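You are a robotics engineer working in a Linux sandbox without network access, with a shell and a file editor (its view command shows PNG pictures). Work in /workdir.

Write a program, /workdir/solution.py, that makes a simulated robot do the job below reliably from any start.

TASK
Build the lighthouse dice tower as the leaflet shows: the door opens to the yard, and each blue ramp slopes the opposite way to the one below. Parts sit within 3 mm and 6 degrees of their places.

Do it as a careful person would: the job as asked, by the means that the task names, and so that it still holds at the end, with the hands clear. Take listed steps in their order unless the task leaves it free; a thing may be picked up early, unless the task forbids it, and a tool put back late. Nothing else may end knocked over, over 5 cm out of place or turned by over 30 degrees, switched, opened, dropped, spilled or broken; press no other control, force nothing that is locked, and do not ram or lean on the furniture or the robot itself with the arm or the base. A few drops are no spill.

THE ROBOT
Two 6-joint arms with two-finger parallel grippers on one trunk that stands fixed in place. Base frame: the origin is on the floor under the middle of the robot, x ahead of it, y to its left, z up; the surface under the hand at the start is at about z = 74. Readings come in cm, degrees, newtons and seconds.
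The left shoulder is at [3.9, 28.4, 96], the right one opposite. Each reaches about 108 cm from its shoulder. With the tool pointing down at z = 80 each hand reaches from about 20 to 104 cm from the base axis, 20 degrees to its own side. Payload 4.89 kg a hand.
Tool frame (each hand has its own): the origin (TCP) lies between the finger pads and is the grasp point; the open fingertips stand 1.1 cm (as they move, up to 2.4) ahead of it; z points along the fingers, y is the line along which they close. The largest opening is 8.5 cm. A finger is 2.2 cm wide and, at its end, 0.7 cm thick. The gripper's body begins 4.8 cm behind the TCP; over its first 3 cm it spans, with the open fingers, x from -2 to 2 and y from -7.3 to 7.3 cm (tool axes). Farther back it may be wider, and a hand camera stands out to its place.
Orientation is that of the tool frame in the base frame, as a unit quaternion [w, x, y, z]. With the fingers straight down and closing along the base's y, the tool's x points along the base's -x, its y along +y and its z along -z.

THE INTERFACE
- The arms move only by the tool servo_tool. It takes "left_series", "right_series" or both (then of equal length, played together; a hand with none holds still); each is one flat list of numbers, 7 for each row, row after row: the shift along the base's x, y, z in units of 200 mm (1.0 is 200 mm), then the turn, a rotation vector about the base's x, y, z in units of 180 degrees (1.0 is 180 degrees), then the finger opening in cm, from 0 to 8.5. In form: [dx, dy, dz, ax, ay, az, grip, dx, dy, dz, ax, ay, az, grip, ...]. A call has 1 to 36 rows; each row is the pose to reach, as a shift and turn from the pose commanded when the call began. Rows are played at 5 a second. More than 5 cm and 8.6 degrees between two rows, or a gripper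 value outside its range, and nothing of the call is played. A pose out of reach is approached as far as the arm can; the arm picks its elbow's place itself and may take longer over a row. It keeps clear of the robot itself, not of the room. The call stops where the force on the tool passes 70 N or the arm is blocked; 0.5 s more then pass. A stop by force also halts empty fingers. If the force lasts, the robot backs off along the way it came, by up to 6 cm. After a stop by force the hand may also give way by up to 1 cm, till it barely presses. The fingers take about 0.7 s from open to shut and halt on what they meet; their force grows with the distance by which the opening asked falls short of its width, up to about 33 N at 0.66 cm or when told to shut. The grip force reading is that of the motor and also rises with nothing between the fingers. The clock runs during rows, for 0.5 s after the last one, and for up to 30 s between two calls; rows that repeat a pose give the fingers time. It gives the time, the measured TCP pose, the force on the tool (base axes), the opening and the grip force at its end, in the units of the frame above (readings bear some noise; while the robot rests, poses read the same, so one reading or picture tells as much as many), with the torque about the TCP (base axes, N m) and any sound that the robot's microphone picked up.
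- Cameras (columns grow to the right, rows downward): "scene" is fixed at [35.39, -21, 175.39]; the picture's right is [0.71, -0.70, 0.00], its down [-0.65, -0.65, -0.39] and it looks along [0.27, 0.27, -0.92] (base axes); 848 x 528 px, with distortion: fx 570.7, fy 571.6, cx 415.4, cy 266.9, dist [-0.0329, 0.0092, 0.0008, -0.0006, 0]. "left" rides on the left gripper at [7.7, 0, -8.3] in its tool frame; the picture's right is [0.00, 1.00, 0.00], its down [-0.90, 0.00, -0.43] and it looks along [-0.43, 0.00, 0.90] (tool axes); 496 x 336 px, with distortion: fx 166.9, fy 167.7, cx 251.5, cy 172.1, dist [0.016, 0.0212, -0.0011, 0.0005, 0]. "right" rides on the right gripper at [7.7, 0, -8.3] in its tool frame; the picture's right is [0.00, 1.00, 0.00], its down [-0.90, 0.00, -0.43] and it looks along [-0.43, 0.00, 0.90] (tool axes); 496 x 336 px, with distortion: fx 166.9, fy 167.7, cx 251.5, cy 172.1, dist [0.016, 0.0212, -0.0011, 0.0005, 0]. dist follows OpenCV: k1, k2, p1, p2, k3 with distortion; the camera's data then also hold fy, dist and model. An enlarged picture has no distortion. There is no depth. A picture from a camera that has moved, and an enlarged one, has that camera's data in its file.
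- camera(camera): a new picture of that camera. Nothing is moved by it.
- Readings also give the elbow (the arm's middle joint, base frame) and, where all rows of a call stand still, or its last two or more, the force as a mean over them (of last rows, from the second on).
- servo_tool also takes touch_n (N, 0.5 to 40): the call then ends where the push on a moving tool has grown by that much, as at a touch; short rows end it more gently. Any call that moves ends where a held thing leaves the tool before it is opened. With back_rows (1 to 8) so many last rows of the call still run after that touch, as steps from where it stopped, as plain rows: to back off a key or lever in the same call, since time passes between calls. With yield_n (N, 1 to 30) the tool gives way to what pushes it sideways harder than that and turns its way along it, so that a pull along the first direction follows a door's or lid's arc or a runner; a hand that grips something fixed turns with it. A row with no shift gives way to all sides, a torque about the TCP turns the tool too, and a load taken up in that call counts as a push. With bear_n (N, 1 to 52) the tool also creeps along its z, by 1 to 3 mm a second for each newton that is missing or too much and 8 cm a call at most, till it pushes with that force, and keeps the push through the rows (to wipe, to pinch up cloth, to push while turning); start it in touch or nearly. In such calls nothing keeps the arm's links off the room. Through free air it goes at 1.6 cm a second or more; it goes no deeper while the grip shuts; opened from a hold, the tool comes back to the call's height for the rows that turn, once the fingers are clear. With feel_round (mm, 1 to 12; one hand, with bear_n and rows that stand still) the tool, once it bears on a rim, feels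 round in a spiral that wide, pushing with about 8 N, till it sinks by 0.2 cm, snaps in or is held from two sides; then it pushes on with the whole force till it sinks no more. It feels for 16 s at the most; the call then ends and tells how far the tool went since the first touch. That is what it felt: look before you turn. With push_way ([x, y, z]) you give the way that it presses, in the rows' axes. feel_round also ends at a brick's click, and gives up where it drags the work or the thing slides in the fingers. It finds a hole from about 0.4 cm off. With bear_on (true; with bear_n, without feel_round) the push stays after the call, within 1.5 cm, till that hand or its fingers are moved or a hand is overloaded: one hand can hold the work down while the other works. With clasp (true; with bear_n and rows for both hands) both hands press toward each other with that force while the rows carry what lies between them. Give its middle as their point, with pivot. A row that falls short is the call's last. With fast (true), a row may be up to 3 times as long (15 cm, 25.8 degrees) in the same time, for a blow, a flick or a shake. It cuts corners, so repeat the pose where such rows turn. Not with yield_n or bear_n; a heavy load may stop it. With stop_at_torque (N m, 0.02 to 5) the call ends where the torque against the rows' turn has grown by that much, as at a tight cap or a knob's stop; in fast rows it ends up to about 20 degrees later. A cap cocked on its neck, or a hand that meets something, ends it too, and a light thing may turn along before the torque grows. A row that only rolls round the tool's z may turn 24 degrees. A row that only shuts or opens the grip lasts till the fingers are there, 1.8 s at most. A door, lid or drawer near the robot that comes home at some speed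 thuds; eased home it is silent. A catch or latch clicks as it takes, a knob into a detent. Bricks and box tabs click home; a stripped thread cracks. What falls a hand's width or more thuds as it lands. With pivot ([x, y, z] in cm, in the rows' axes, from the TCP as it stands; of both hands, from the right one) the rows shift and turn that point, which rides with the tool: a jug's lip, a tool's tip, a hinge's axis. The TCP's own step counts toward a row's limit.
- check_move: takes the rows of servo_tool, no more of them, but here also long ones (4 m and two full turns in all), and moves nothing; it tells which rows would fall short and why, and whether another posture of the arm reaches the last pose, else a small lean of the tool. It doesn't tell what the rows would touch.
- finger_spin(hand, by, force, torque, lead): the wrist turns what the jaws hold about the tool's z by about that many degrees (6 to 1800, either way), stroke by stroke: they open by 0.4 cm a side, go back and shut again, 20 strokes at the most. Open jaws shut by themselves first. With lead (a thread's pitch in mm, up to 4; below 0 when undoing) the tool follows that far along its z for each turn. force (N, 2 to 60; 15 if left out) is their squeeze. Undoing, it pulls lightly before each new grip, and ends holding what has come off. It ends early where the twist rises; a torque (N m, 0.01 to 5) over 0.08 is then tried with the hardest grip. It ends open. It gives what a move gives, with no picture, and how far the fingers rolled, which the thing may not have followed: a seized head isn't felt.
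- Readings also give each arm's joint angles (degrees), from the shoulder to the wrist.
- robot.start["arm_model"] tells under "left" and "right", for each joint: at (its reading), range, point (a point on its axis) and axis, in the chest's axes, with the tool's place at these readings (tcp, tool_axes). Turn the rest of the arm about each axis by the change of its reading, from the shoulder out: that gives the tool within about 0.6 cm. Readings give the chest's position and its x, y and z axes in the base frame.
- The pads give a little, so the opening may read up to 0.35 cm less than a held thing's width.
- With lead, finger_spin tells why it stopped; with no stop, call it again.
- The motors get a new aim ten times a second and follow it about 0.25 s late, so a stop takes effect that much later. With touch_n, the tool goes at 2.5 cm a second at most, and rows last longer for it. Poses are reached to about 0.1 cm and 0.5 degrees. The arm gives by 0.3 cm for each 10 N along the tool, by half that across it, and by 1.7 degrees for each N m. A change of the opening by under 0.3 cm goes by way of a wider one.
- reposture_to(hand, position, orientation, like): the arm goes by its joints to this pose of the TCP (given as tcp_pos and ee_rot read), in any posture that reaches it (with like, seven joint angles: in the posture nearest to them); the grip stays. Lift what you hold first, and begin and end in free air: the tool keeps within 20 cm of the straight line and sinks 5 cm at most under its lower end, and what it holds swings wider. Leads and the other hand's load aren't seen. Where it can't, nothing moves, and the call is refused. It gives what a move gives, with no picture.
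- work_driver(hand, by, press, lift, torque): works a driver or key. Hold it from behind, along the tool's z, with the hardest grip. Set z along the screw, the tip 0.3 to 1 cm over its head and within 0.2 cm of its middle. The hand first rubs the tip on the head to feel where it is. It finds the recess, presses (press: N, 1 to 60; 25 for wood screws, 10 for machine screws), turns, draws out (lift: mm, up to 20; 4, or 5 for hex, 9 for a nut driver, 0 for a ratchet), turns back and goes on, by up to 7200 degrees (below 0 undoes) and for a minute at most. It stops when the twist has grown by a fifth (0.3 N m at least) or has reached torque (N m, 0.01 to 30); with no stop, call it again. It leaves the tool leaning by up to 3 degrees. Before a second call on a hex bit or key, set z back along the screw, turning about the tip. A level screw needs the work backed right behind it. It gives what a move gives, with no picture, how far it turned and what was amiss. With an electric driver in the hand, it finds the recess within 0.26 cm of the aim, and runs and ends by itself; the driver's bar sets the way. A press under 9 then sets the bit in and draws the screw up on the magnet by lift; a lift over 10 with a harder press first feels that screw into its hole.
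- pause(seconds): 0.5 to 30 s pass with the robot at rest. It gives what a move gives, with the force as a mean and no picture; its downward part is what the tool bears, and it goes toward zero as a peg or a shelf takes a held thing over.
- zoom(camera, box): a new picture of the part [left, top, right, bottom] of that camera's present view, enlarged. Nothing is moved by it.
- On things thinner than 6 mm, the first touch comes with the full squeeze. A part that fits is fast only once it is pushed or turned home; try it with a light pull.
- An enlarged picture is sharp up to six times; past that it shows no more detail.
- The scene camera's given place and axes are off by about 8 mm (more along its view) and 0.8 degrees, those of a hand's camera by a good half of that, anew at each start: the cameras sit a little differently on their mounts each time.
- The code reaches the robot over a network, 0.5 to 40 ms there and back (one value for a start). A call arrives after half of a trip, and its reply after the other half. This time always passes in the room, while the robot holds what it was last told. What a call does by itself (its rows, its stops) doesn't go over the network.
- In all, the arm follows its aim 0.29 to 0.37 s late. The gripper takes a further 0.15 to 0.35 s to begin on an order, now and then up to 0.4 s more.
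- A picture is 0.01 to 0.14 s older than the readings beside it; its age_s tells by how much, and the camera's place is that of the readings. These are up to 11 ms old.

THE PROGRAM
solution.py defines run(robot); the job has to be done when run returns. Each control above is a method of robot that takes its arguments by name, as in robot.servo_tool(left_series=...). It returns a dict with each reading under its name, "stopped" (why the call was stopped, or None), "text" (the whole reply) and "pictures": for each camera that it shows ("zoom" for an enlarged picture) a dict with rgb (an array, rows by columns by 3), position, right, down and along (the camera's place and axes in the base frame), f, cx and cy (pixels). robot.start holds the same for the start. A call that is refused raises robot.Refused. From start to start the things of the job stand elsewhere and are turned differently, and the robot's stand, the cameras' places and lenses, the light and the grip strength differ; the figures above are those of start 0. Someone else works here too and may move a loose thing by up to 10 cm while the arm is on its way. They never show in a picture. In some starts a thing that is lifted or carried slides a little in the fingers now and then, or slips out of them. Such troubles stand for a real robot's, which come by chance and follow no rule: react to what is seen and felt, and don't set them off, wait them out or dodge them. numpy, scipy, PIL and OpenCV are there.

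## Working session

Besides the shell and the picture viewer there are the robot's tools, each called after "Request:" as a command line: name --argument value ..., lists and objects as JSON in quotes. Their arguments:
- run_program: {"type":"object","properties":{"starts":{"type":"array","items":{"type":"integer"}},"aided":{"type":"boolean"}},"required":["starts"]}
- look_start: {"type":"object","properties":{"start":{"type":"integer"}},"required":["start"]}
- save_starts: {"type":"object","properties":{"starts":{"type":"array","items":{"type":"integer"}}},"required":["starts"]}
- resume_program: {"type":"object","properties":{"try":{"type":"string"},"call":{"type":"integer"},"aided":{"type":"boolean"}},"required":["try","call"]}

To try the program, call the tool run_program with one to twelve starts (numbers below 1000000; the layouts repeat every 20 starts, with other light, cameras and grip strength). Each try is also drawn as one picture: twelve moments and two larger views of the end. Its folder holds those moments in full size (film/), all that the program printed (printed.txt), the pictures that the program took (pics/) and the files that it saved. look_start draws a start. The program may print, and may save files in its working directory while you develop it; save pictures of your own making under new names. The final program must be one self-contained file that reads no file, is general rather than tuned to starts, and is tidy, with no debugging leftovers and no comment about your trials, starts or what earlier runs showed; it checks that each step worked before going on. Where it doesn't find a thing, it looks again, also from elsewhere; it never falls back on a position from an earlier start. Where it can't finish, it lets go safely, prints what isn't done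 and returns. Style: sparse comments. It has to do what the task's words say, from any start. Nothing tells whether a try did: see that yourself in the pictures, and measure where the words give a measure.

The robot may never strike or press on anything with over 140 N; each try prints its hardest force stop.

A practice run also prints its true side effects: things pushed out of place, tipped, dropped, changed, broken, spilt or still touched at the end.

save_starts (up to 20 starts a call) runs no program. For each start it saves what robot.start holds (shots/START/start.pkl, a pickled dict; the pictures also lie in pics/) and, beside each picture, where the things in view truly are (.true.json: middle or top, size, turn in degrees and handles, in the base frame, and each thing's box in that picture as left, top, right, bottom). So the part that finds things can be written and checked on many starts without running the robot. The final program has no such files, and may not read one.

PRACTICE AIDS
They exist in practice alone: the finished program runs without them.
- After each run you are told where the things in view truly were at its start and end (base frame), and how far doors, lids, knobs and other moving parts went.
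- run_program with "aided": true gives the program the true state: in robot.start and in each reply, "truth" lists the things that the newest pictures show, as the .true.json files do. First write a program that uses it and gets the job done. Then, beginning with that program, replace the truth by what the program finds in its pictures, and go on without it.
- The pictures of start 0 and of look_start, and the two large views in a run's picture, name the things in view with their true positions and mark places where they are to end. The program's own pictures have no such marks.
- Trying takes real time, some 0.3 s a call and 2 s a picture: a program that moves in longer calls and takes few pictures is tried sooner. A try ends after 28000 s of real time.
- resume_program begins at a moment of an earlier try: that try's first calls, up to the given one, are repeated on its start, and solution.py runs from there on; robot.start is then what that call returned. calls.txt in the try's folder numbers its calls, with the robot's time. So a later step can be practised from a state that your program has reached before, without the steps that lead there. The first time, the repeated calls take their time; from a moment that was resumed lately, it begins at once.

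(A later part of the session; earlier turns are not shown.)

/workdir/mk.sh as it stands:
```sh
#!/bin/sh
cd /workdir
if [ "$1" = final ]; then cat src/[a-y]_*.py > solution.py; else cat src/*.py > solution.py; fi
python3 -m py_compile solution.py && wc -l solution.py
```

```bash
cd /workdir; cat src/d_task.py
```

```text
# ---------------------------------------------------------------- planning

def grasp(shape, face, lean):
    """The tool's pose in the frame of the part that it holds."""
    drop = abs(np.cos(np.radians(lean))) + 1.1 * abs(np.sin(np.radians(lean)))
    height = {DECK: .3 + drop, GALLERY: .5 + drop, LAMP: 4.7}.get(shape, shape.high[2] - 1.6)
    return backed(rigid(UP * height, (0, 0, face)) @ spin(y=lean) @ FLIP, tip_ahead(WIDTH[shape]) - 1)


def open_for(shape):
    return WIDTH[shape] + 1.8


def common_hold(first, second):
    """The cheapest (cost, arm, face, lean) that suits a part in both of two places, or None."""
    both = [(first[key][0] + second[key][0], key[0], first[key][1], key[1]) for key in first if key in second]
    return min(both, key=lambda hold: hold[0], default=None)


class Room:
    """What is known of the table, and how the arms can move over it."""

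    def __init__(self, robot):
        self.robot = robot
        self.arms = [Arm(robot, hand) for hand in HANDS]
        self.table = 74.
        self.tower, self.loose, self.fixtures, self.overviews = [], [], [], []

    def other(self, arm):
        return self.arms[arm is self.arms[0]]

    def clearance(self, arm, tool, opening, skip=(), seed=None):
        """Joint angles for a tool pose, and the least gap between the arm with its load and anything else."""
        joints = arm.solve(tool, seed)
        if joints is None:
            return None, -9
        hand, links = hand_balls(opening), arm.link_balls(joints)
        hand[:, :3] = apply(tool, hand[:, :3])
        balls = np.vstack([hand, links])
        floor = balls[:, 2] - balls[:, 3] - self.table - 1.5 * (balls[:, 3] > 1)
        own = norm(hand[:, None, :3] - links[:5, :3], axis=2) - hand[:, 3:] - links[:5, 3]
        if floor.min() < 0 or own.min() < 0:
            return joints, -9
        if arm.load and arm.load not in skip:
            shape = arm.load.shape
            hull = apply(tool @ arm.load.pose, list(product(*zip(shape.low, shape.middle, shape.high))))
            balls = np.vstack([balls, np.c_[hull, np.zeros(len(hull))]])
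        things = self.tower + self.loose + self.fixtures
        return joints, min((t.gap(balls) for t in things if t not in skip), default=9)

    def strain(self, arm, tool, shape, skip=(), steepest=62):
        """What it costs to take or leave a part with the tool at this pose; infinite where it can't be done."""
        slant, skip = tilt(tool @ FLIP), (*skip, arm.load)
        if slant > steepest or abs(tool[2, 1]) > .45:
            return np.inf
        joints, least = self.clearance(arm, tool, WIDTH[shape], skip)
        for pose in (tool, backed(tool, 3), backed(tool, 6), backed(tool, 9), shifted(tool, UP * 4),
                     shifted(tool, UP * 8)):
            if least < .1:
                return np.inf
            least = min(least, self.clearance(arm, pose, open_for(shape), skip, joints)[1])
        if least < .1:
            return np.inf
        return (slant / 15) ** 1.5 + 3 * max(0, 1.5 - least) + (joints[5] / 140) ** 2 + max(0, 50 - joints[2]) / 12

    def holds(self, shape, pose, skip=(), steepest=62):
        """The best (cost, face) for each arm, lean and set of like faces."""
        found, period = {}, 360 // len(shape.alike)
        for arm, face, lean in product(self.arms, range(0, 360, min(period, 90)), range(-165, 181, 15)):
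            cost = self.strain(arm, pose @ grasp(shape, face, lean), shape, skip, steepest) + (lean / 45) ** 2
            if cost < found.get((arm, lean, face % period), (np.inf,))[0]:
                found[arm, lean, face % period] = cost, face
        return found

    def free_spots(self, near):
        """Places of bare table, well away from all things and from each other, the handiest first."""
        spots = grid(34, 84, -34, 34, 2, self.table)
        bare = np.zeros(len(spots))
        for view in self.overviews:
            size = int(10 * view.scale * view.shrink) | 1
            wood = cv2.erode(blur(view.colour(WOOD), 2), np.ones((size, size), np.uint8), borderValue=0)
            bare = np.maximum(bare, view.value_at(wood, spots))
        things = self.tower + self.loose + self.fixtures
        gaps = np.array([min(t.gap(np.array([[*s, 0]])) for t in things) for s in spots + UP])
        cost = norm(spots[:, :2] - (46, 0), axis=1) + .3 * norm(spots - near, axis=1) - 2 * gaps.clip(0, 10)
        cost += 100 * (bare < .3) + 200 * (gaps < 6)
        chosen = []
        for spot in spots[np.argsort(cost)]:
            if len(chosen) < 3 and all(norm(spot - other) > 9 for other in chosen):
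                chosen.append(spot)
        return chosen

    def plan(self, part, seat):
        """(cost, arm, face, lean, stopover): the hold on a part, and where to set it down first, if at all."""
        shape = part.shape
        here, there = self.holds(shape, part.pose, [part]), self.holds(shape, seat, [part], 47)
        if common_hold(here, there):
            return (*common_hold(here, there), None)
        for spot in self.free_spots(part.centre) if here and there else []:
            onward = [there]
            for rests in ([spin(z=a) for a in range(0, 360 // len(shape.alike), 45)],
                          [spin(z=a) @ rest for rest in on_its_side(shape) for a in range(0, 360, 45)]):
                stops = [(pose, self.holds(shape, pose, [part])) for pose in (shape.resting(r, spot) for r in rests)]
                stops = [(pose, holds, min((h[0] for h in (common_hold(holds, o) for o in onward) if h), default=None))
                         for pose, holds in stops]
                stops = [stop for stop in stops if stop[2] is not None]
                ways = [(hold[0] + rest + 20, *hold[1:], pose) for pose, holds, rest in stops
                        for hold in [common_hold(here, holds)] if hold]
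                if ways:
                    return min(ways, key=lambda way: way[0])
                onward += [stop[1] for stop in stops]
        return None

    def detours(self, arm, start, end):
        top, way = max(start[2], end[2]), (start - end)[:2]
        if not arm.load:
            yield []
        elif end[2] > start[2] + 2 and norm(way) > 13:
            near = end[:2] + way * 12 / norm(way)
            yield [((*near, start[2]), 1), ((*near, end[2]), 1)]
        for pull, rise in product((0, .15, .3), (0, 4, 9, 15, 22)):
            if top + rise < 118:
                a, b = (p[:2] + pull * ((20, 42 * arm.side) - p[:2]) for p in (start, end))
                yield [((*a, top + rise), pull), ((*b, top + rise), 1 - pull)]

    def route(self, arm, goal, opening):
        """A clear run of poses from where the arm is to the goal, or None."""
        start, (target, room) = arm.pose, self.clearance(arm, goal, opening)
        if room < .05:
            return None
        twist = (target - arm.joints)[[0, 5]] @ arm.axes[[0, 5], 2]
        leaving = self.clearance(arm, start, opening, seed=arm.joints)[1]
        for stations in self.detours(arm, start[:3, 3], goal[:3, 3]):
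            joints = arm.joints
            for pose in sweep(start, goal, 2, stations, twist):
                joints, gap = self.clearance(arm, pose, opening, seed=joints)
                needed = min(1.3, leaving - .1 + .2 * distance(pose, start), room - .1 + .2 * distance(pose, goal))
                if joints is None or gap < needed:
                    break
            else:
                return sweep(start, goal, 3.5 if arm.load else 4.5, stations, twist)
        return None

    def go(self, arm, goals, opening=None):
        """Takes the arm to the first of the goals to which there is a way."""
        for goal in goals:
            poses = self.route(arm, goal, arm.reading('opening') if opening is None else opening)
            if poses:
                return arm.play(poses, opening)
        raise Trouble(f'no clear way for the {arm.hand} arm')

    def park(self, arm):
        rest = placed(FLIP, (44, 50 * arm.side, self.table + 36))
        if distance(arm.pose, rest) > 1:
            self.go(arm, [rest])

    def visit(self, arm, goals, opening=None):
        self.park(self.other(arm))
        self.go(arm, goals, opening)


# ---------------------------------------------------------------- the job

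SURE, PLAUSIBLE = .42, .33
NUDGES = [(0, 0), (0, 0), (.08, 0), (-.08, 0), (0, .08), (0, -.08), (0, 0), (.1, .1), (-.1, -.1), (.1, -.1),
          (-.1, .1), (0, 0), (.18, 0), (-.18, 0), (0, .18), (0, -.18)]


class Builder(Room):
    def __init__(self, robot):
        super().__init__(robot)
        self.ghosts, self.refused, self.surveys, self.calibrated = [], [], 0, False

    @property
    def steps_left(self):
        return STEPS[max(len(self.tower), 1) - 1:]

    def seat(self):
        """Where the next part belongs: on the tower's top as last seen, turned as the leaflet shows."""
        top, shape_and_turn = self.tower[-1], self.steps_left[0]
        wanted = bearing(self.tower[0].pose[:, 0]) + shape_and_turn[1]
        turn = 90 * round(wrap(wanted - bearing(top.pose[:, 0])) / 90)
        return levelled(top.pose) @ rigid(UP * RISE[top.shape], (0, 0, turn))

    def survey(self):
        """Pictures of the whole table from above, from other places each time."""
        along, across = ((0, 23), (-6, 11), (5, 34), (-3, 0))[self.surveys % 4]
        self.surveys += 1
        views = []
        for arm in self.arms:
            for x, ahead in ((42, 44), (58, 66), (74, 88)):
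                y = across * arm.side
                self.visit(arm, [placed(FLIP, (x + along - back, y, self.table + 38)) for back in (0, 5, 10, 20)], 8.5)
                views.append(arm.look((ahead + along, y, self.table + 1), (62, 42), self.tower[1:]))
        self.overviews += views
        return views

    def find_yard(self, views):
        positions = grid(34, 100, -44, 44, 1.2, self.table)
        felt = np.max([v.value_at(blur(v.colour(FELT), 5 * v.scale * v.shrink), positions) for v in views], 0)
        pose, rating = search_large(YARD, views, positions[felt > .04], [spin(z=a) for a in range(0, 360, 12)])
        if rating < .35:
            raise Trouble('the dice yard is not in sight')
        return levelled(pose)

    def find_leaflet(self, views):
        facing = [spin(z=a) @ LEAFLET_LEAN for a in range(-36, 37, 6)]
        pose, rating = search_large(LEAFLET, views, grid(60, 110, -40, 40, 1.5, self.table), facing)
        if rating > .25:
            self.fixtures = [Thing(LEAFLET, pose)]

    def calibrate(self, overviews):
        """Finds how the hand cameras sit, from pictures of the yard from several sides."""
        yard, close = self.tower[0], []
        for arm in self.arms[::-1]:
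            views = []
            for yaw, lean, roll, off, length in ((0, 0, 0, 12, 34), (0, 30, 0, 22, 26), (0, 0, 25 * arm.side, 24, 27),
                                                 (80, 0, 0, 20, 28), (-80, 0, 0, 20, 28)):
                self.visit(arm, [arm.aimed(yard.centre, length + more, yaw * part, lean + tip, roll, off)
                                 for part, tip, more in product((1, .6), (0, 15), (0, 6))])
                views.append(arm.look(yard.centre, 25))
            pose = fit(YARD, jitter(YARD, yard.pose, views[:1], (.7, .7, .7, 0, 0, 2)), views[:1], spread=STANDING)
            for count in (2, 3, 5):
                pose = fit(YARD, pose, views[:count], (1, 1, .7, .5, .4, .3, .2), STANDING, [arm.mount])
            close += views
        pose = fit(YARD, pose, close + overviews, (.5, .4, .3, .3, .2, .2, .15, .1, .1, .07), STANDING,
                   [arm.mount for arm in self.arms])
        if sorted(likeness(YARD, pose, [view]) for view in close)[1] < PLAUSIBLE:
            for arm in self.arms:
                arm.mount[:] = np.eye(4)
            raise Trouble('the pictures of the yard do not agree')
        yard.pose, self.table, self.calibrated = levelled(pose), pose[2, 3], True

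    def credit(self, thing, score, others):
        """A candidate's score, cut where something else is known to be."""
        ball = np.array([[*thing.centre, 0]])
        if any(norm(thing.centre - t.centre) < 3.5 for t in others) or any(t.gap(ball) < 1 for t in self.fixtures):
            return 0
        if norm((thing.centre - self.tower[0].pose[:3, 3])[:2]) < 4 or thing.centre[2] < self.table - .5:
            return 0
        score *= .7 if self.tower[0].gap(ball * (1, 1, 0, 0) + (0, 0, self.table + 1, 0)) < 0 else 1
        return score * .8 ** sum(g.shape is thing.shape and norm(g.centre - thing.centre) < 3 for g in self.ghosts)

    def take_stock(self, views, tumbled):
        needed = [shape for shape, _ in self.steps_left]
        positions = grid(24, 108, -56, 56, .6, self.table + .45)
        found = [(Thing(shape, pose), score) for view, shape in product(views, dict.fromkeys(needed))
                 for pose, score in search(shape, view, positions, needed.count(shape) + 2, tumbled)]
        self.loose = []
        for thing, score in sorted(found, key=lambda f: -self.credit(*f, [])):
            if thing.shape in needed and self.credit(thing, score, self.loose) > PLAUSIBLE:
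                needed.remove(thing.shape)
                self.loose.append(thing)

    def get_bearings(self):
        for arm in self.arms:
            arm.glide(placed(arm.pose, (*arm.pose[:2, 3], max(arm.pose[2, 3], self.table + 34))), 4.5)
        views = self.survey()
        self.tower = [Thing(YARD, self.find_yard(views))]
        self.find_leaflet(views)
        self.calibrate(views)
        self.take_stock(views, False)

    def look_around(self, arm, shape, point):
        """Looks for a part within a hand's span of where it should be."""
        way = bearing(point - arm.pivots[0])
        self.visit(arm, [arm.aimed(point, 34, way + yaw, lean, off=16)
                         for lean, yaw in product((0, 15, 30), (0, 60, -60))], 8.5)
        view = arm.look(point, 38, self.tower[1:])
        positions = grid(point[0] - 16, point[0] + 16, point[1] - 16, point[1] + 16, .6, self.table + .45)
        found = [(Thing(shape, pose), score) for pose, score in search(shape, view, positions, 4, True)]
        thing, score = max(found, key=lambda f: self.credit(*f, self.loose), default=(None, 0))
        if thing and self.credit(thing, score, self.loose) > SURE:
            self.loose.append(thing)

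    def inspect(self, arm, part):
        """A close look at a loose part. Tells whether it is still about where it was."""
        pose, score = polish(part.shape, part.pose, [arm.look(part.centre, 11)], 14)
        if score < SURE:
            self.loose.remove(part)
            self.ghosts.append(part)
            self.look_around(arm, part.shape, part.centre)
            return False
        part.pose = part.shape.nearest_alike(pose, part.pose)
        return True

    def choose(self, shape):
        """The part to take next, with its plan."""
        plans = []
        for part in sorted((p for p in self.loose if p.shape is shape), key=lambda p: distance(p.pose, self.seat())):
            if shape is LAMP and tilt(part.pose) > 8:
                part.pose = part.pose @ spin(z=bearing(part.pose[2]))
            plan = self.plan(part, self.seat())
            if plan:
                plans.append((plan[0] + distance(part.pose, self.seat()) / 4, part, *plan[1:]))
            if plan and plan[0] < 10:
                break
        if not plans:
            raise Trouble(f'no way to take the {shape.name}')
        return min(plans, key=lambda plan: plan[0])[1:]

    def pick(self, arm, part, hold):
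        """Takes the part and lifts it. Tells whether it was where the plan had it."""
        shape, planned = part.shape, part.pose @ hold
        self.visit(arm, [backed(planned, 9)], open_for(shape))
        if not self.inspect(arm, part):
            return False
        tool = part.pose @ hold
        if (distance(tool, planned) > 1.5 or norm(turn_between(tool, planned)) > 12
                or self.strain(arm, tool, shape, [part]) == np.inf):
            return False
        arm.glide(backed(tool, 6))
        if not arm.glide(backed(tool, .6), .5, touch=4) or not arm.glide(tool, .2, touch=4):
            if distance(arm.pose, tool) > .5:
                arm.glide(backed(arm.pose, 6))
                raise Trouble(f'the fingers met something on the way to the {shape.name}')
        arm.set_grip(0)
        if abs(arm.reading('opening') - WIDTH[shape]) > .4:
            arm.set_grip(max(open_for(shape), arm.reading('opening') + 1))
            arm.glide(backed(arm.pose, 7))
            raise Trouble(f'the fingers did not close on the {shape.name}')
        self.loose.remove(part)
        arm.load = Thing(shape, inv(arm.pose) @ part.pose)
        arm.load.pose[1, 3] -= arm.load.centre[1]
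        arm.glide(shifted(arm.pose, UP * 7.5), 1.5)
        self.look_in_hand(arm, 8)
        return True

    def look_in_hand(self, arm, hops=2):
        load, tool = arm.load, arm.pose
        view = arm.look(apply(tool, load.centre), 10, with_load=False)
        expected = tool @ load.pose
        pose = fit(load.shape, expected, [view])
        best = pose, likeness(load.shape, pose, [view])
        best = max(best, polish(load.shape, expected, [view], hops), key=lambda found: found[1])
        for slide, turn in product((1, -.7, 2), (0, 20, -20)):
            if best[1] < SURE:
                start = tool @ rigid((0, 0, slide), (0, turn, 0)) @ load.pose
                best = max(best, polish(load.shape, start, [view], hops), key=lambda found: found[1])
        if best[1] < PLAUSIBLE:
            raise Trouble(f'the {load.shape.name} cannot be made out in the hand')
        load.pose = inv(tool) @ load.shape.nearest_alike(best[0], expected)

    def let_go(self, arm):
        thing = Thing(arm.load.shape, arm.pose @ arm.load.pose)
        arm.load = None
        arm.set_grip(open_for(thing.shape))
        arm.glide(backed(arm.pose, 7), 1.5)
        return thing

    def set_down(self, arm, rests):
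        shape = arm.load.shape
        tools = [rest @ alike @ inv(arm.load.pose) for rest in rests for alike in shape.alike]
        costs = [self.strain(arm, shifted(tool, UP * .4), shape, steepest=70) for tool in tools]
        self.visit(arm, [shifted(tools[k], UP * 5) for k in np.argsort(costs) if costs[k] < np.inf])
        above = arm.pose
        if arm.glide(shifted(above, -UP * 4), .5, touch=3):
            arm.glide(shifted(above, -UP * 6.2), .15, touch=3)
        self.loose.append(self.let_go(arm))

    def sight_tower(self, arm, tool):
        """Measures the tower's top from beside the place where the load will go."""
        top = self.tower[-1]
        points, above = apply(top.pose, top.shape.points), top.shape.high[2] - RISE[top.shape] + 1.6
        near = norm(points - self.seat()[:3, 3], axis=1) < 4.5
        back = np.cross(tool[:3, 1], UP)
        ranked = []
        for rise, far, side in product((0, 3, 7), (4, 6, 8, 10, -4), (0, 7, -7)):
            pose = shifted(tool, UP * (above + rise) + back * far + tool[:3, 1] * side)
            camera = pose @ arm.camera
            local = apply(inv(camera), points)
            seen = (abs(local[:, :2]) < local[:, 2:] * (1.1, .85)).all(1)
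            for faces, at in arm.blockers(pose):
                seen &= in_sight(apply(inv(at), points), apply(inv(at), camera[:3, 3]), faces)
            ranked.append((seen[near].mean() - .012 * distance(pose, tool), pose))
        self.visit(arm, [pose for _, pose in sorted(ranked, key=lambda r: -r[0])])
        view = arm.look(self.seat()[:3, 3], 13 if top.shape is YARD else 10, self.tower[-2:-1])
        starts = top.pose, jitter(top.shape, top.pose, [view], (.4, .4, .05, 0, 0, 2))
        fits = [fit(top.shape, start, [view], spread=(3, 3, .1, .01, .01, 20)) for start in starts]
        pose, score = max(((p, likeness(top.shape, p, [view])) for p in fits), key=lambda found: found[1])
        if score < SURE or abs(pose[2, 3] - top.pose[2, 3]) > .3:
            raise Trouble('the top of the tower is not where it was')
        top.pose = levelled(pose)
        return above

    def insert(self, arm):
        """Sets the load onto the tower, feeling whether it goes all the way down."""
        shape = arm.load.shape
        costs = [self.strain(arm, self.seat() @ a @ inv(arm.load.pose), shape, steepest=55) for a in shape.alike]
        if min(costs) == np.inf:
            raise Trouble(f'the {shape.name} cannot be set on as it is held')
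        alike = shape.alike[np.argmin(costs)]

        def tool(height, nudge=(0, 0)):
            return shifted(self.seat() @ alike @ inv(arm.load.pose), (*nudge, height))

        for attempt, nudge in enumerate(NUDGES):
            if attempt != 1 and not any(nudge):
                above = self.sight_tower(arm, tool(0))
                self.look_in_hand(arm)
                arm.glide(tool(above))
                if not arm.glide(tool(LIP + .5), .4, touch=3):
                    arm.glide(shifted(arm.pose, UP * .8))
            self.look_in_hand(arm)
            if arm.pose[2, 3] < tool(LIP + .2)[2, 3]:
                arm.glide(placed(arm.pose, (*arm.pose[:2, 3], tool(LIP + .3)[2, 3])))
            arm.settle(tool(LIP + .3, nudge))
            arm.glide(shifted(arm.pose, -UP * (LIP + .7)), .12, touch=2.5)
            if arm.pose[2, 3] - tool(0)[2, 3] < .25:
                return
            arm.glide(shifted(arm.pose, UP * .5), .25)
            if attempt + 1 == len(NUDGES) or attempt and not any(NUDGES[attempt + 1]):
                arm.glide(shifted(arm.pose, UP * (above - .9)), 1)
        raise Trouble(f'the {shape.name} does not go on')

    def confirm(self, arm, thing, seat, below):
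        """Looks whether a part sits on its seat. If it is seen to sit askew, it counts as loose."""
        view = arm.look(thing.centre, 11, [below])
        pose = fit(thing.shape, thing.pose, [view])
        pose, score = max((pose, likeness(thing.shape, pose, [view])), polish(thing.shape, thing.pose, [view], 6),
                          key=lambda found: found[1])
        pose = thing.shape.nearest_alike(pose, seat)
        if score > SURE and abs(pose[:3, 3] - seat[:3, 3]).max() < .22 and norm(turn_between(pose, seat)) < 4:
            thing.pose = placed(levelled(pose), (*pose[:2, 3], seat[2, 3]))
            return True
        if score > SURE:
            self.loose.append(Thing(thing.shape, pose))
        return False

    def advance(self):
        """Brings the next part onto the tower, or one move nearer to it."""
        shape = self.steps_left[0][0]
        if all(part.shape is not shape for part in self.loose):
            self.take_stock(self.survey(), True)
            if all(part.shape is not shape for part in self.loose):
                raise Trouble(f'the {shape.name} is not in sight')
        part, arm, face, lean, stopover = self.choose(shape)
        if not self.pick(arm, part, grasp(shape, face, lean)):
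            return
        if stopover is not None:
            return self.set_down(arm, [stopover])
        self.insert(arm)
        seat, thing = self.seat(), self.let_go(arm)
        if not self.confirm(arm, thing, seat, self.tower[-1]):
            raise Trouble(f'the {shape.name} does not sit right')
        self.tower.append(thing)

    def free_hands(self):
        for arm in self.arms:
            if arm.load and arm.reading('opening') < WIDTH[arm.load.shape] - .8:
                shape, arm.load = arm.load.shape, None
                arm.set_grip(8.5)
                self.look_around(arm, shape, np.r_[arm.pose[:2, 3], self.table + 2])
            if arm.load:
                held = arm.pose @ arm.load.pose
                turns = [spin(z=a) for a in range(0, 360, 45)] if tilt(held) < 40 else [held]
                self.set_down(arm, [arm.load.shape.resting(turn, spot)
                                    for spot in self.free_spots(held[:3, 3]) for turn in turns])

    def work(self):
        fault, troubles = None, 0
        for _ in range(90):
            if not self.steps_left or troubles > 20:
                break
            try:
                self.free_hands()
                self.advance() if self.calibrated else self.get_bearings()
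            except (Trouble, self.robot.Refused) as trouble:
                fault, troubles = trouble, troubles + 1
        for arm in self.arms:
            self.park(arm)
        if self.steps_left:
            print(f'Not done ({fault}); still to be set on:', ', '.join(shape.name for shape, _ in self.steps_left))


def run(robot):
    Builder(robot).work()
```

```bash
cd /workdir; ./mk.sh; nproc
```

```text
1282 solution.py
2
```

Request:
run_program --starts '[101,102]' --aided true

```text
start 101: the program ran to its end; ended at 391 s after 204 calls; force stops 0; side effects: none; picture: runs/011_start101/film.png
truly, at the start (base frame, cm): green door storey middle [51.4, -15.9, 77.4], turned 121.0 degrees; ramp deck middle [75.3, 38.6, 75.6], turned -178.0 degrees; white storey middle [69.5, 17.0, 76.0], turned 75.0 degrees; ramp deck middle [43.3, -8.1, 75.6], turned -3.0 degrees; red storey middle [49.5, 34.1, 76.9], turned -86.0 degrees; ramp deck middle [75.2, -15.7, 75.6], turned -104.0 degrees; white storey middle [64.8, -3.0, 76.9], turned -84.0 degrees; black gallery middle [64.2, 29.4, 76.2], turned 14.0 degrees; yellow lamp room middle [67.7, 6.3, 76.6], turned -152.0 degrees; purple parts board middle [59.3, -14.0, 74.4], turned -90.0 degrees; blue parts board middle [59.3, 38.0, 74.4], turned -90.0 degrees; dice yard middle [56.8, 12.0, 75.9], turned -90.0 degrees; yellow t-shirt middle [65.6, -38.4, 77.6]; blue wash tub middle [64.8, -38.8, 76.2], turned 90.0 degrees; red t-shirt middle [64.0, 62.4, 77.6]; lighthouse leaflet middle [84.3, 12.0, 87.3], turned -90.0 degrees
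truly, at the end (base frame, cm): green door storey middle [56.8, 17.5, 77.9], turned -90.0 degrees; ramp deck middle [56.8, 17.5, 81.5], turned 90.0 degrees; white storey middle [56.8, 17.5, 83.2], turned 90.0 degrees; ramp deck middle [56.8, 17.5, 86.3], turned -90.0 degrees; red storey middle [56.8, 17.5, 88.0], turned -90.0 degrees; ramp deck middle [75.2, -15.7, 75.6], turned -104.0 degrees; white storey middle [64.8, -3.0, 76.9], turned -84.0 degrees; black gallery middle [64.2, 29.4, 76.2], turned 14.0 degrees; yellow lamp room middle [67.7, 6.3, 76.6], turned -152.0 degrees; red t-shirt middle [64.0, 62.4, 77.6]; blue parts board middle [59.3, 38.0, 74.4], turned -90.0 degrees; yellow t-shirt middle [65.6, -38.4, 77.6]; blue wash tub middle [64.8, -38.8, 76.2], turned 90.0 degrees; white wash tub middle [64.8, 62.8, 76.2], turned 90.0 degrees
Not done (no way to take the ramp deck); still to be set on: ramp deck, white storey, black gallery, lamp room

start 102: the program ran to its end; ended at 763 s after 439 calls; force stops 0; side effects: none; picture: runs/011_start102/film.png
truly, at the start (base frame, cm): green door storey middle [53.5, -7.8, 77.4], turned -105.0 degrees; ramp deck middle [51.1, 41.0, 76.5], turned 67.0 degrees; white storey middle [50.4, 25.6, 76.9], turned 180.0 degrees; ramp deck middle [46.1, -24.1, 76.1], turned -165.0 degrees; red storey middle [62.6, 29.9, 76.9], turned -168.0 degrees; ramp deck middle [43.3, 1.9, 75.6], turned 108.0 degrees; white storey middle [54.8, -18.0, 76.9], turned 174.0 degrees; black gallery middle [68.5, 5.7, 75.3], turned 2.0 degrees; yellow lamp room middle [84.0, -24.0, 76.6], turned -165.0 degrees; purple parts board middle [59.3, -19.0, 74.4], turned -90.0 degrees; blue parts board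 middle [59.3, 33.0, 74.4], turned -90.0 degrees; dice yard middle [56.8, 7.0, 75.9], turned -90.0 degrees; yellow t-shirt middle [65.6, -43.4, 77.6]; blue wash tub middle [64.8, -43.8, 76.2], turned 90.0 degrees; lighthouse leaflet middle [84.7, 11.0, 87.3], turned -89.0 degrees; red t-shirt middle [64.0, 57.4, 77.6]
truly, at the end (base frame, cm): green door storey middle [56.5, 12.4, 77.9], turned -89.0 degrees; ramp deck middle [56.4, 12.4, 86.3], turned -89.0 degrees; white storey middle [56.4, 12.4, 83.2], turned -179.0 degrees; ramp deck middle [56.4, 12.5, 91.1], turned 92.0 degrees; red storey middle [56.3, 12.5, 87.9], turned -179.0 degrees; ramp deck middle [56.4, 12.4, 81.5], turned 91.0 degrees; white storey middle [56.4, 12.5, 92.7], turned -178.0 degrees; black gallery middle [56.4, 12.5, 95.5], turned -178.0 degrees; yellow lamp room middle [56.4, 12.5, 97.6], turned -125.0 degrees; red t-shirt middle [64.0, 57.4, 77.6]; yellow t-shirt middle [65.6, -43.4, 77.6]; blue wash tub middle [64.8, -43.8, 76.2], turned 90.0 degrees; white wash tub middle [64.8, 57.8, 76.2], turned 90.0 degrees; blue parts board middle [59.3, 33.0, 74.4], turned -90.0 degrees
```

```bash
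cd /workdir; cut -c1-230 runs/011_start101/log.txt | head -120
```

```text
[ 39   63.1    13] calibrated [56.78 17.4  73.99] yaw -89.9 tilt 0.0 [(array([ 0.06, -0.15,  0.34]), array([0.49, 0.72, 0.09])), (array([-0.09, -0.13, -0.36]), array([ 0.06,  0.32, -0.52]))] ['[74.96 11.21 75.1 ] yaw -0.3 tilt 27.
[ 39   63.1    32] stock white storey [64.86 -2.99 74.7 ] yaw 6.3 tilt 0.6
[ 39   63.1    32] stock red storey [49.5  34.01 74.85] yaw 4.2 tilt 0.1
[ 39   63.1    32] stock ramp deck [ 75.42 -15.64  73.07] yaw -103.5 tilt 1.5
[ 39   63.1    32] stock ramp deck [75.18 38.41 74.22] yaw -178.3 tilt 1.0
[ 39   63.1    32] stock white storey [69.6  16.95 73.85] yaw 74.9 tilt 1.0
[ 39   63.1    32] stock black gallery [64.06 29.24 75.32] yaw 13.7 tilt 0.7
[ 39   63.1    32] stock green door storey [ 51.49 -15.99  74.71] yaw -59.4 tilt 0.4
[ 39   63.1    32] stock lamp room [67.63  6.28 74.07] yaw -3.0 tilt 1.0
[ 39   63.1    32] stock ramp deck [43.11 -8.39 74.42] yaw -3.1 tilt 2.3
[ 39   63.1    34] CHOSE green door storey [ 51.49 -15.99  74.71] yaw -59.4 tilt 0.4 right (90, 0) False
[ 42   92.8    35]  inspect True [ 51.42 -15.99  74.83] yaw 120.6 tilt 0.2 like 0.66 true green door storey d=[ 0.02 -0.1  -0.07] yaw 121.0 tilt 0
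[ 42   92.8    38] CHOSE green door storey [ 51.42 -15.99  74.83] yaw 120.6 tilt 0.2 right (180, 0) False
[ 44   99.6    39]  inspect True [ 51.43 -16.04  74.83] yaw 120.6 tilt 0.4 like 0.61 true green door storey d=[ 0.01 -0.14 -0.07] yaw 121.0 tilt 0
[ 50  110.9    39]  inhand [-0.006, -0.065, 1.96] [ 0.01 -0.05 -4.46] yaw 179.8 tilt 0.3 5.2 like 0.69 true green door storey d=[-0.02 -0.11 -0.11] yaw 121.0 tilt 0
[ 53  118.4    40]  tower [56.81 17.4  73.87] yaw -89.9 tilt 0.0 moved [ 0.03  0.01 -0.12] like 0.66 true dice yard d=[ 0.02 -0.1  -0.08] yaw -90.0 tilt 0
[ 54  118.4    40]  inhand [0.127, -0.038, 1.985] [-0.14 -0.04 -4.49] yaw 179.9 tilt 0.3 5.2 like 0.60 true green door storey d=[ 0.    0.02 -0.11] yaw -90.0 tilt 0
[ 57  122.8    41]  inhand [0.118, 0.012, 1.997] [-0.13  0.01 -4.5 ] yaw 179.9 tilt 0.4 5.2 like 0.46 true green door storey d=[-0.05  0.05 -0.09] yaw -90.0 tilt 0
[ 64  130.8    41]   settled [-0.024, -0.039, 0.118] [-0.03  0.04 -0.29]
[ 65  133.1    41]   touch at [56.8  17.53 80.12] short 0.63 [-0.1, -0.4, 0.6]
[ 67  134.6    41]  inhand [0.135, -0.003, 1.995] [-0.15 -0.   -4.49] yaw -179.9 tilt 0.2 5.2 like 0.45 true green door storey d=[-0.04  0.03 -0.15] yaw -90.0 tilt 0
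[ 74  142.6    41]   settled [0.051, 0.05, 0.02] [ 0.16 -0.2  -0.17]
[ 75  145.4    41]   touch at [56.84 17.61 79.77] short 0.38 [-0.4, -0.5, 0.7]
[ 75  145.4    41]  INSERTED [ 0.05  0.09 -0.  ] q [ 39.6  50.5  68.8 119.7  89.9 -50.2]
[ 78  149.3    42]  confirm False [ 0.05  0.09 -0.  ] like 0.52 true green door storey d=[ 0.05 -0.08 -0.11] yaw -90.0 tilt 0
[ 78  149.3    42] TROUBLE in advance Trouble('the green door storey does not sit right')
[ 78  149.3    44] CHOSE green door storey [56.85 17.41 75.29] yaw 179.8 tilt 0.3 right (180, 0) False
[ 80  156.0    45]  inspect True [56.86 17.38 75.34] yaw -90.4 tilt 0.1 like 0.54 true green door storey d=[ 0.06 -0.12 -0.06] yaw -90.0 tilt 0
[ 80  156.0    48] CHOSE green door storey [56.86 17.38 75.34] yaw -90.4 tilt 0.1 left (90, 0) False
[ 83  166.4    49]  inspect True [56.85 17.39 75.39] yaw -90.3 tilt 0.2 like 0.62 true green door storey d=[ 0.05 -0.11 -0.01] yaw -90.0 tilt 0
[ 89  177.3    49]  inhand [0.027, -0.11, 1.861] [-0.01 -0.11 -4.36] yaw -90.0 tilt 0.3 5.19 like 0.73 true green door storey d=[ 0.03 -0.05 -0.01] yaw -90.0 tilt 0
[ 91  180.6    50]  tower [56.81 17.36 73.98] yaw -90.1 tilt 0.0 moved [-0.   -0.04  0.1 ] like 0.70 true dice yard d=[ 0.   -0.04  0.03] yaw -90.0 tilt 0
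[ 92  180.6    50]  inhand [-0.016, -0.096, 1.86] [-0.01 -0.08 -4.36] yaw -89.8 tilt 0.6 5.19 like 0.69 true green door storey d=[ 0.08 -0.07 -0.04] yaw -90.0 tilt 0
[ 95  184.9    50]  inhand [0.022, -0.073, 1.866] [-0.01 -0.06 -4.37] yaw -89.8 tilt 0.4 5.19 like 0.69 true green door storey d=[ 0.06 -0.02 -0.01] yaw -90.0 tilt 0
[ 99  189.6    50]   settled [-0.011, 0.021, -0.021] [-0.23  0.18 -0.06]
[100  191.5    50]   touch at [56.8  17.42 80.17] short 0.85 [1.2, 0.1, 0.0]
[102  193.0    51]  inhand [-0.011, -0.105, 1.852] [-0.02 -0.1  -4.35] yaw -90.0 tilt 0.7 5.19 like 0.65 true green door storey d=[ 0.1  -0.11 -0.03] yaw -90.0 tilt 1
[105  196.7    51]   settled [0.003, 0.009, 0.043] [0.16 0.2  0.26]
[106  199.0    51]   touch at [56.76 17.47 79.72] short 0.35 [0.5, -0.2, -0.1]
[106  199.0    51]  INSERTED [-0.04  0.01 -0.01] q [ 12.1  27.1 112.8 140.3  90.2  12.3]
[109  203.0    51]  confirm True [-0.03  0.01  0.  ] like 0.63 true green door storey d=[-0.02 -0.12 -0.02] yaw -90.0 tilt 0
[109  203.0    53] CHOSE ramp deck [75.18 38.41 74.22] yaw -178.3 tilt 1.0 left (270, 0) False
[111  208.6    54]  inspect True [75.3  38.55 74.02] yaw -178.2 tilt 0.3 like 0.80 true ramp deck d=[ 0.   -0.06  0.07] yaw -178.0 tilt 0
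[117  220.2    54]  inhand [0.066, 0.001, 0.557] [-0.05  0.03 -2.21] yaw 89.9 tilt 1.1 5.79 like 0.64 true ramp deck d=[-0.02 -0.05 -0.05] yaw -178.0 tilt 1
[119  225.4    55]  tower [56.75 17.36 75.35] yaw -89.9 tilt 0.0 moved [-0.04 -0.02 -0.03] like 0.44 true green door storey d=[-0.05 -0.14 -0.05] yaw -90.0 tilt 0
[120  225.4    55]  inhand [0.112, -0.109, 0.592] [-0.13 -0.09 -2.24] yaw 90.1 tilt 0.9 5.79 like 0.70 true ramp deck d=[-0.01 -0.13 -0.07] yaw 90.0 tilt 1
[123  229.0    56]  inhand [0.095, -0.073, 0.533] [-0.11 -0.05 -2.18] yaw 89.9 tilt 1.0 5.79 like 0.73 true ramp deck d=[ 0.01 -0.13 -0.04] yaw 90.0 tilt 1
[125  231.6    56]   settled [0.015, 0.024, -0.061] [-0.16  0.16 -0.12]
[126  233.9    56]   touch at [56.94 17.56 82.09] short 0.54 [-0.7, -0.8, 0.1]
[126  233.9    56]  INSERTED [0.09 0.12 0.06] q [ 11.6  24.5 112.1 137.2  89.3  11.6]
[129  237.9    56]  confirm True [0.14 0.09 0.  ] like 0.77 true ramp deck d=[-0.02 -0.05 -0.  ] yaw 90.0 tilt 0
[129  237.9    58] CHOSE white storey [69.6  16.95 73.85] yaw 74.9 tilt 1.0 left (270, 0) False
[131  242.0    59]  inspect True [69.49 16.97 73.99] yaw 74.7 tilt 0.3 like 0.68 true white storey d=[-0.02 -0.03 -0.01] yaw 75.0 tilt 0
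[137  252.7    60]  inhand [0.084, -0.087, 1.32] [-0.09 -0.08 -3.32] yaw 89.9 tilt 0.1 5.22 like 0.47 true white storey d=[-0.02 -0.04 -0.08] yaw 75.0 tilt 0
[139  255.7    60]  tower [56.84 17.45 79.9 ] yaw 89.9 tilt 0.0 moved [-0.04  0.    0.06] like 0.61 true ramp deck d=[-0.06 -0.05  0.05] yaw 90.0 tilt 0
[140  255.7    60]  inhand [0.075, -0.082, 1.374] [-0.08 -0.07 -3.37] yaw 89.9 tilt 0.3 5.22 like 0.49 true white storey d=[ 0.03 -0.09 -0.09] yaw 90.0 tilt 1
[143  259.8    61]  inhand [0.09, -0.1, 1.32] [-0.1  -0.1  -3.32] yaw 89.9 tilt 0.3 5.22 like 0.59 true white storey d=[-0.03 -0.06 -0.05] yaw 90.0 tilt 0
[150  267.7    61]   settled [0.051, 0.008, 0.015] [0.26 0.03 0.02]
[151  270.3    61]   touch at [57.03 17.48 84.5 ] short 0.37 [-0.3, -0.6, 0.0]
[151  270.3    61]  INSERTED [ 0.1  -0.06 -0.03] q [ 12.   22.4 110.4 133.   90.1  12. ]
[154  274.3    61]  confirm True [ 0.1  -0.04  0.  ] like 0.64 true ramp deck d=[ 0.05 -0.09  1.7 ] yaw 90.0 tilt 0
[154  274.3    64] CHOSE ramp deck [43.11 -8.39 74.42] yaw -3.1 tilt 2.3 right (90, 0) False
[157  283.6    65]  inspect True [43.26 -8.09 73.86] yaw -2.9 tilt 0.9 like 0.76 true ramp deck d=[-0.05 -0.01 -0.09] yaw -3.0 tilt 0
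[163  295.3    66]  inhand [-0.028, 0.007, 0.38] [ 0.01 -0.04 -2.03] yaw -90.9 tilt 1.6 5.8 like 0.58 true ramp deck d=[ 0.04 -0.03 -0.1 ] yaw -4.0 tilt 1
[165  301.1    66]  tower [56.93 17.39 81.13] yaw -89.9 tilt 0.0 moved [-0.02 -0.02 -0.07] like 0.72 true ramp deck d=[ 0.03 -0.11  1.63] yaw 90.0 tilt 0
[166  301.1    66]  inhand [-0.105, -0.057, 0.325] [ 0.1  -0.1  -1.97] yaw -90.6 tilt 1.4 5.8 like 0.59 true ramp deck d=[ 0.05 -0.06 -0.05] yaw -89.0 tilt 0
[169  304.8    67]  inhand [-0.082, -0.107, 0.329] [ 0.09 -0.15 -1.98] yaw -90.4 tilt 1.5 5.8 like 0.57 true ramp deck d=[ 0.03 -0.13 -0.05] yaw -90.0 tilt 1
[176  312.9    67]   settled [0.033, -0.006, 0.057] [ 0.55  0.01 -0.25]
[177  315.4    67]   touch at [56.81 17.48 86.71] short 0.45 [-0.4, -0.1, 0.6]
[177  315.4    67]  INSERTED [-0.04  0.01  0.1 ] q [ 39.1  45.6  66.8 113.2  88.3  39. ]
[180  319.4    67]  confirm True [-0.08  0.03  0.  ] like 0.78 true ramp deck d=[-0.05 -0.09 -0.02] yaw -90.0 tilt 0
[180  319.4    70] CHOSE red storey [49.5  34.01 74.85] yaw 4.2 tilt 0.1 left (0, 0) False
[183  328.8    71]  inspect True [49.52 34.02 74.91] yaw 3.7 tilt 0.4 like 0.73 true red storey d=[ 0.01 -0.08  0.01] yaw -86.0 tilt 0
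[189  339.9    71]  inhand [-0.037, -0.082, 1.408] [ 0.05 -0.09 -3.41] yaw -0.0 tilt 0.4 5.2 like 0.71 true red storey d=[-0.01 -0.12 -0.1 ] yaw -86.0 tilt 0
[191  344.0    72]  tower [56.83 17.46 84.71] yaw -90.0 tilt 0.0 moved [-0.02  0.04  0.08] like 0.57 true ramp deck d=[-0.07 -0.04  0.06] yaw -90.0 tilt 0
[192  344.0    72]  inhand [-0.057, -0.074, 1.411] [ 0.07 -0.07 -3.41] yaw -0.1 tilt 0.3 5.2 like 0.67 true red storey d=[ 0.02 -0.06 -0.11] yaw -90.0 tilt 1
[195  348.1    72]  inhand [-0.053, -0.115, 1.409] [ 0.04 -0.11 -3.41] yaw -0.1 tilt 0.4 5.2 like 0.71 true red storey d=[ 0.06 -0.15 -0.07] yaw -90.0 tilt 0
[199  352.8    72]   settled [0.005, -0.026, -0.077] [-0.2  -0.24  0.13]
[200  355.4    72]   touch at [56.71 17.49 89.31] short 0.38 [-0.2, -0.1, 0.3]
[200  355.4    72]  INSERTED [-0.04 -0.09 -0.11] q [ 12.   17.5 108.6 126.7  89.9  12.2]
[203  359.6    73]  confirm True [-0.06 -0.05  0.  ] like 0.60 true ramp deck d=[-0.04 -0.09  1.71] yaw -90.0 tilt 0
[203  359.6    74] TROUBLE in choose Trouble('no way to take the ramp deck')
[203  359.6    75] TROUBLE in choose Trouble('no way to take the ramp deck')
[203  359.6    77] TROUBLE in choose Trouble('no way to take the ramp deck')
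[203  359.6    78] TROUBLE in choose Trouble('no way to take the ramp deck')
[203  359.6    80] TROUBLE in choose Trouble('no way to take the ramp deck')
[203  359.6    81] TROUBLE in choose Trouble('no way to take the ramp deck')
[203  359.6    83] TROUBLE in choose Trouble('no way to take the ramp deck')
[203  359.6    85] TROUBLE in choose Trouble('no way to take the ramp deck')
[203  359.6    86] TROUBLE in choose Trouble('no way to take the ramp deck')
[203  359.6    88] TROUBLE in choose Trouble('no way to take the ramp deck')
[203  359.6    89] TROUBLE in choose Trouble('no way to take the ramp deck')
[203  359.6    90] TROUBLE in choose Trouble('no way to take the ramp deck')
[203  359.6    92] TROUBLE in choose Trouble('no way to take the ramp deck')
[203  359.6    93] TROUBLE in choose Trouble('no way to take the ramp deck')
[203  359.6    94] TROUBLE in choose Trouble('no way to take the ramp deck')
[203  359.6    95] TROUBLE in choose Trouble('no way to take the ramp deck')
[203  359.6    97] TROUBLE in choose Trouble('no way to take the ramp deck')
[203  359.6    98] TROUBLE in choose Trouble('no way to take the ramp deck')
[203  359.6   100] TROUBLE in choose Trouble('no way to take the ramp deck')
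[203  359.6   101] TROUBLE in choose Trouble('no way to take the ramp deck')
[204  391.3   101] END
```

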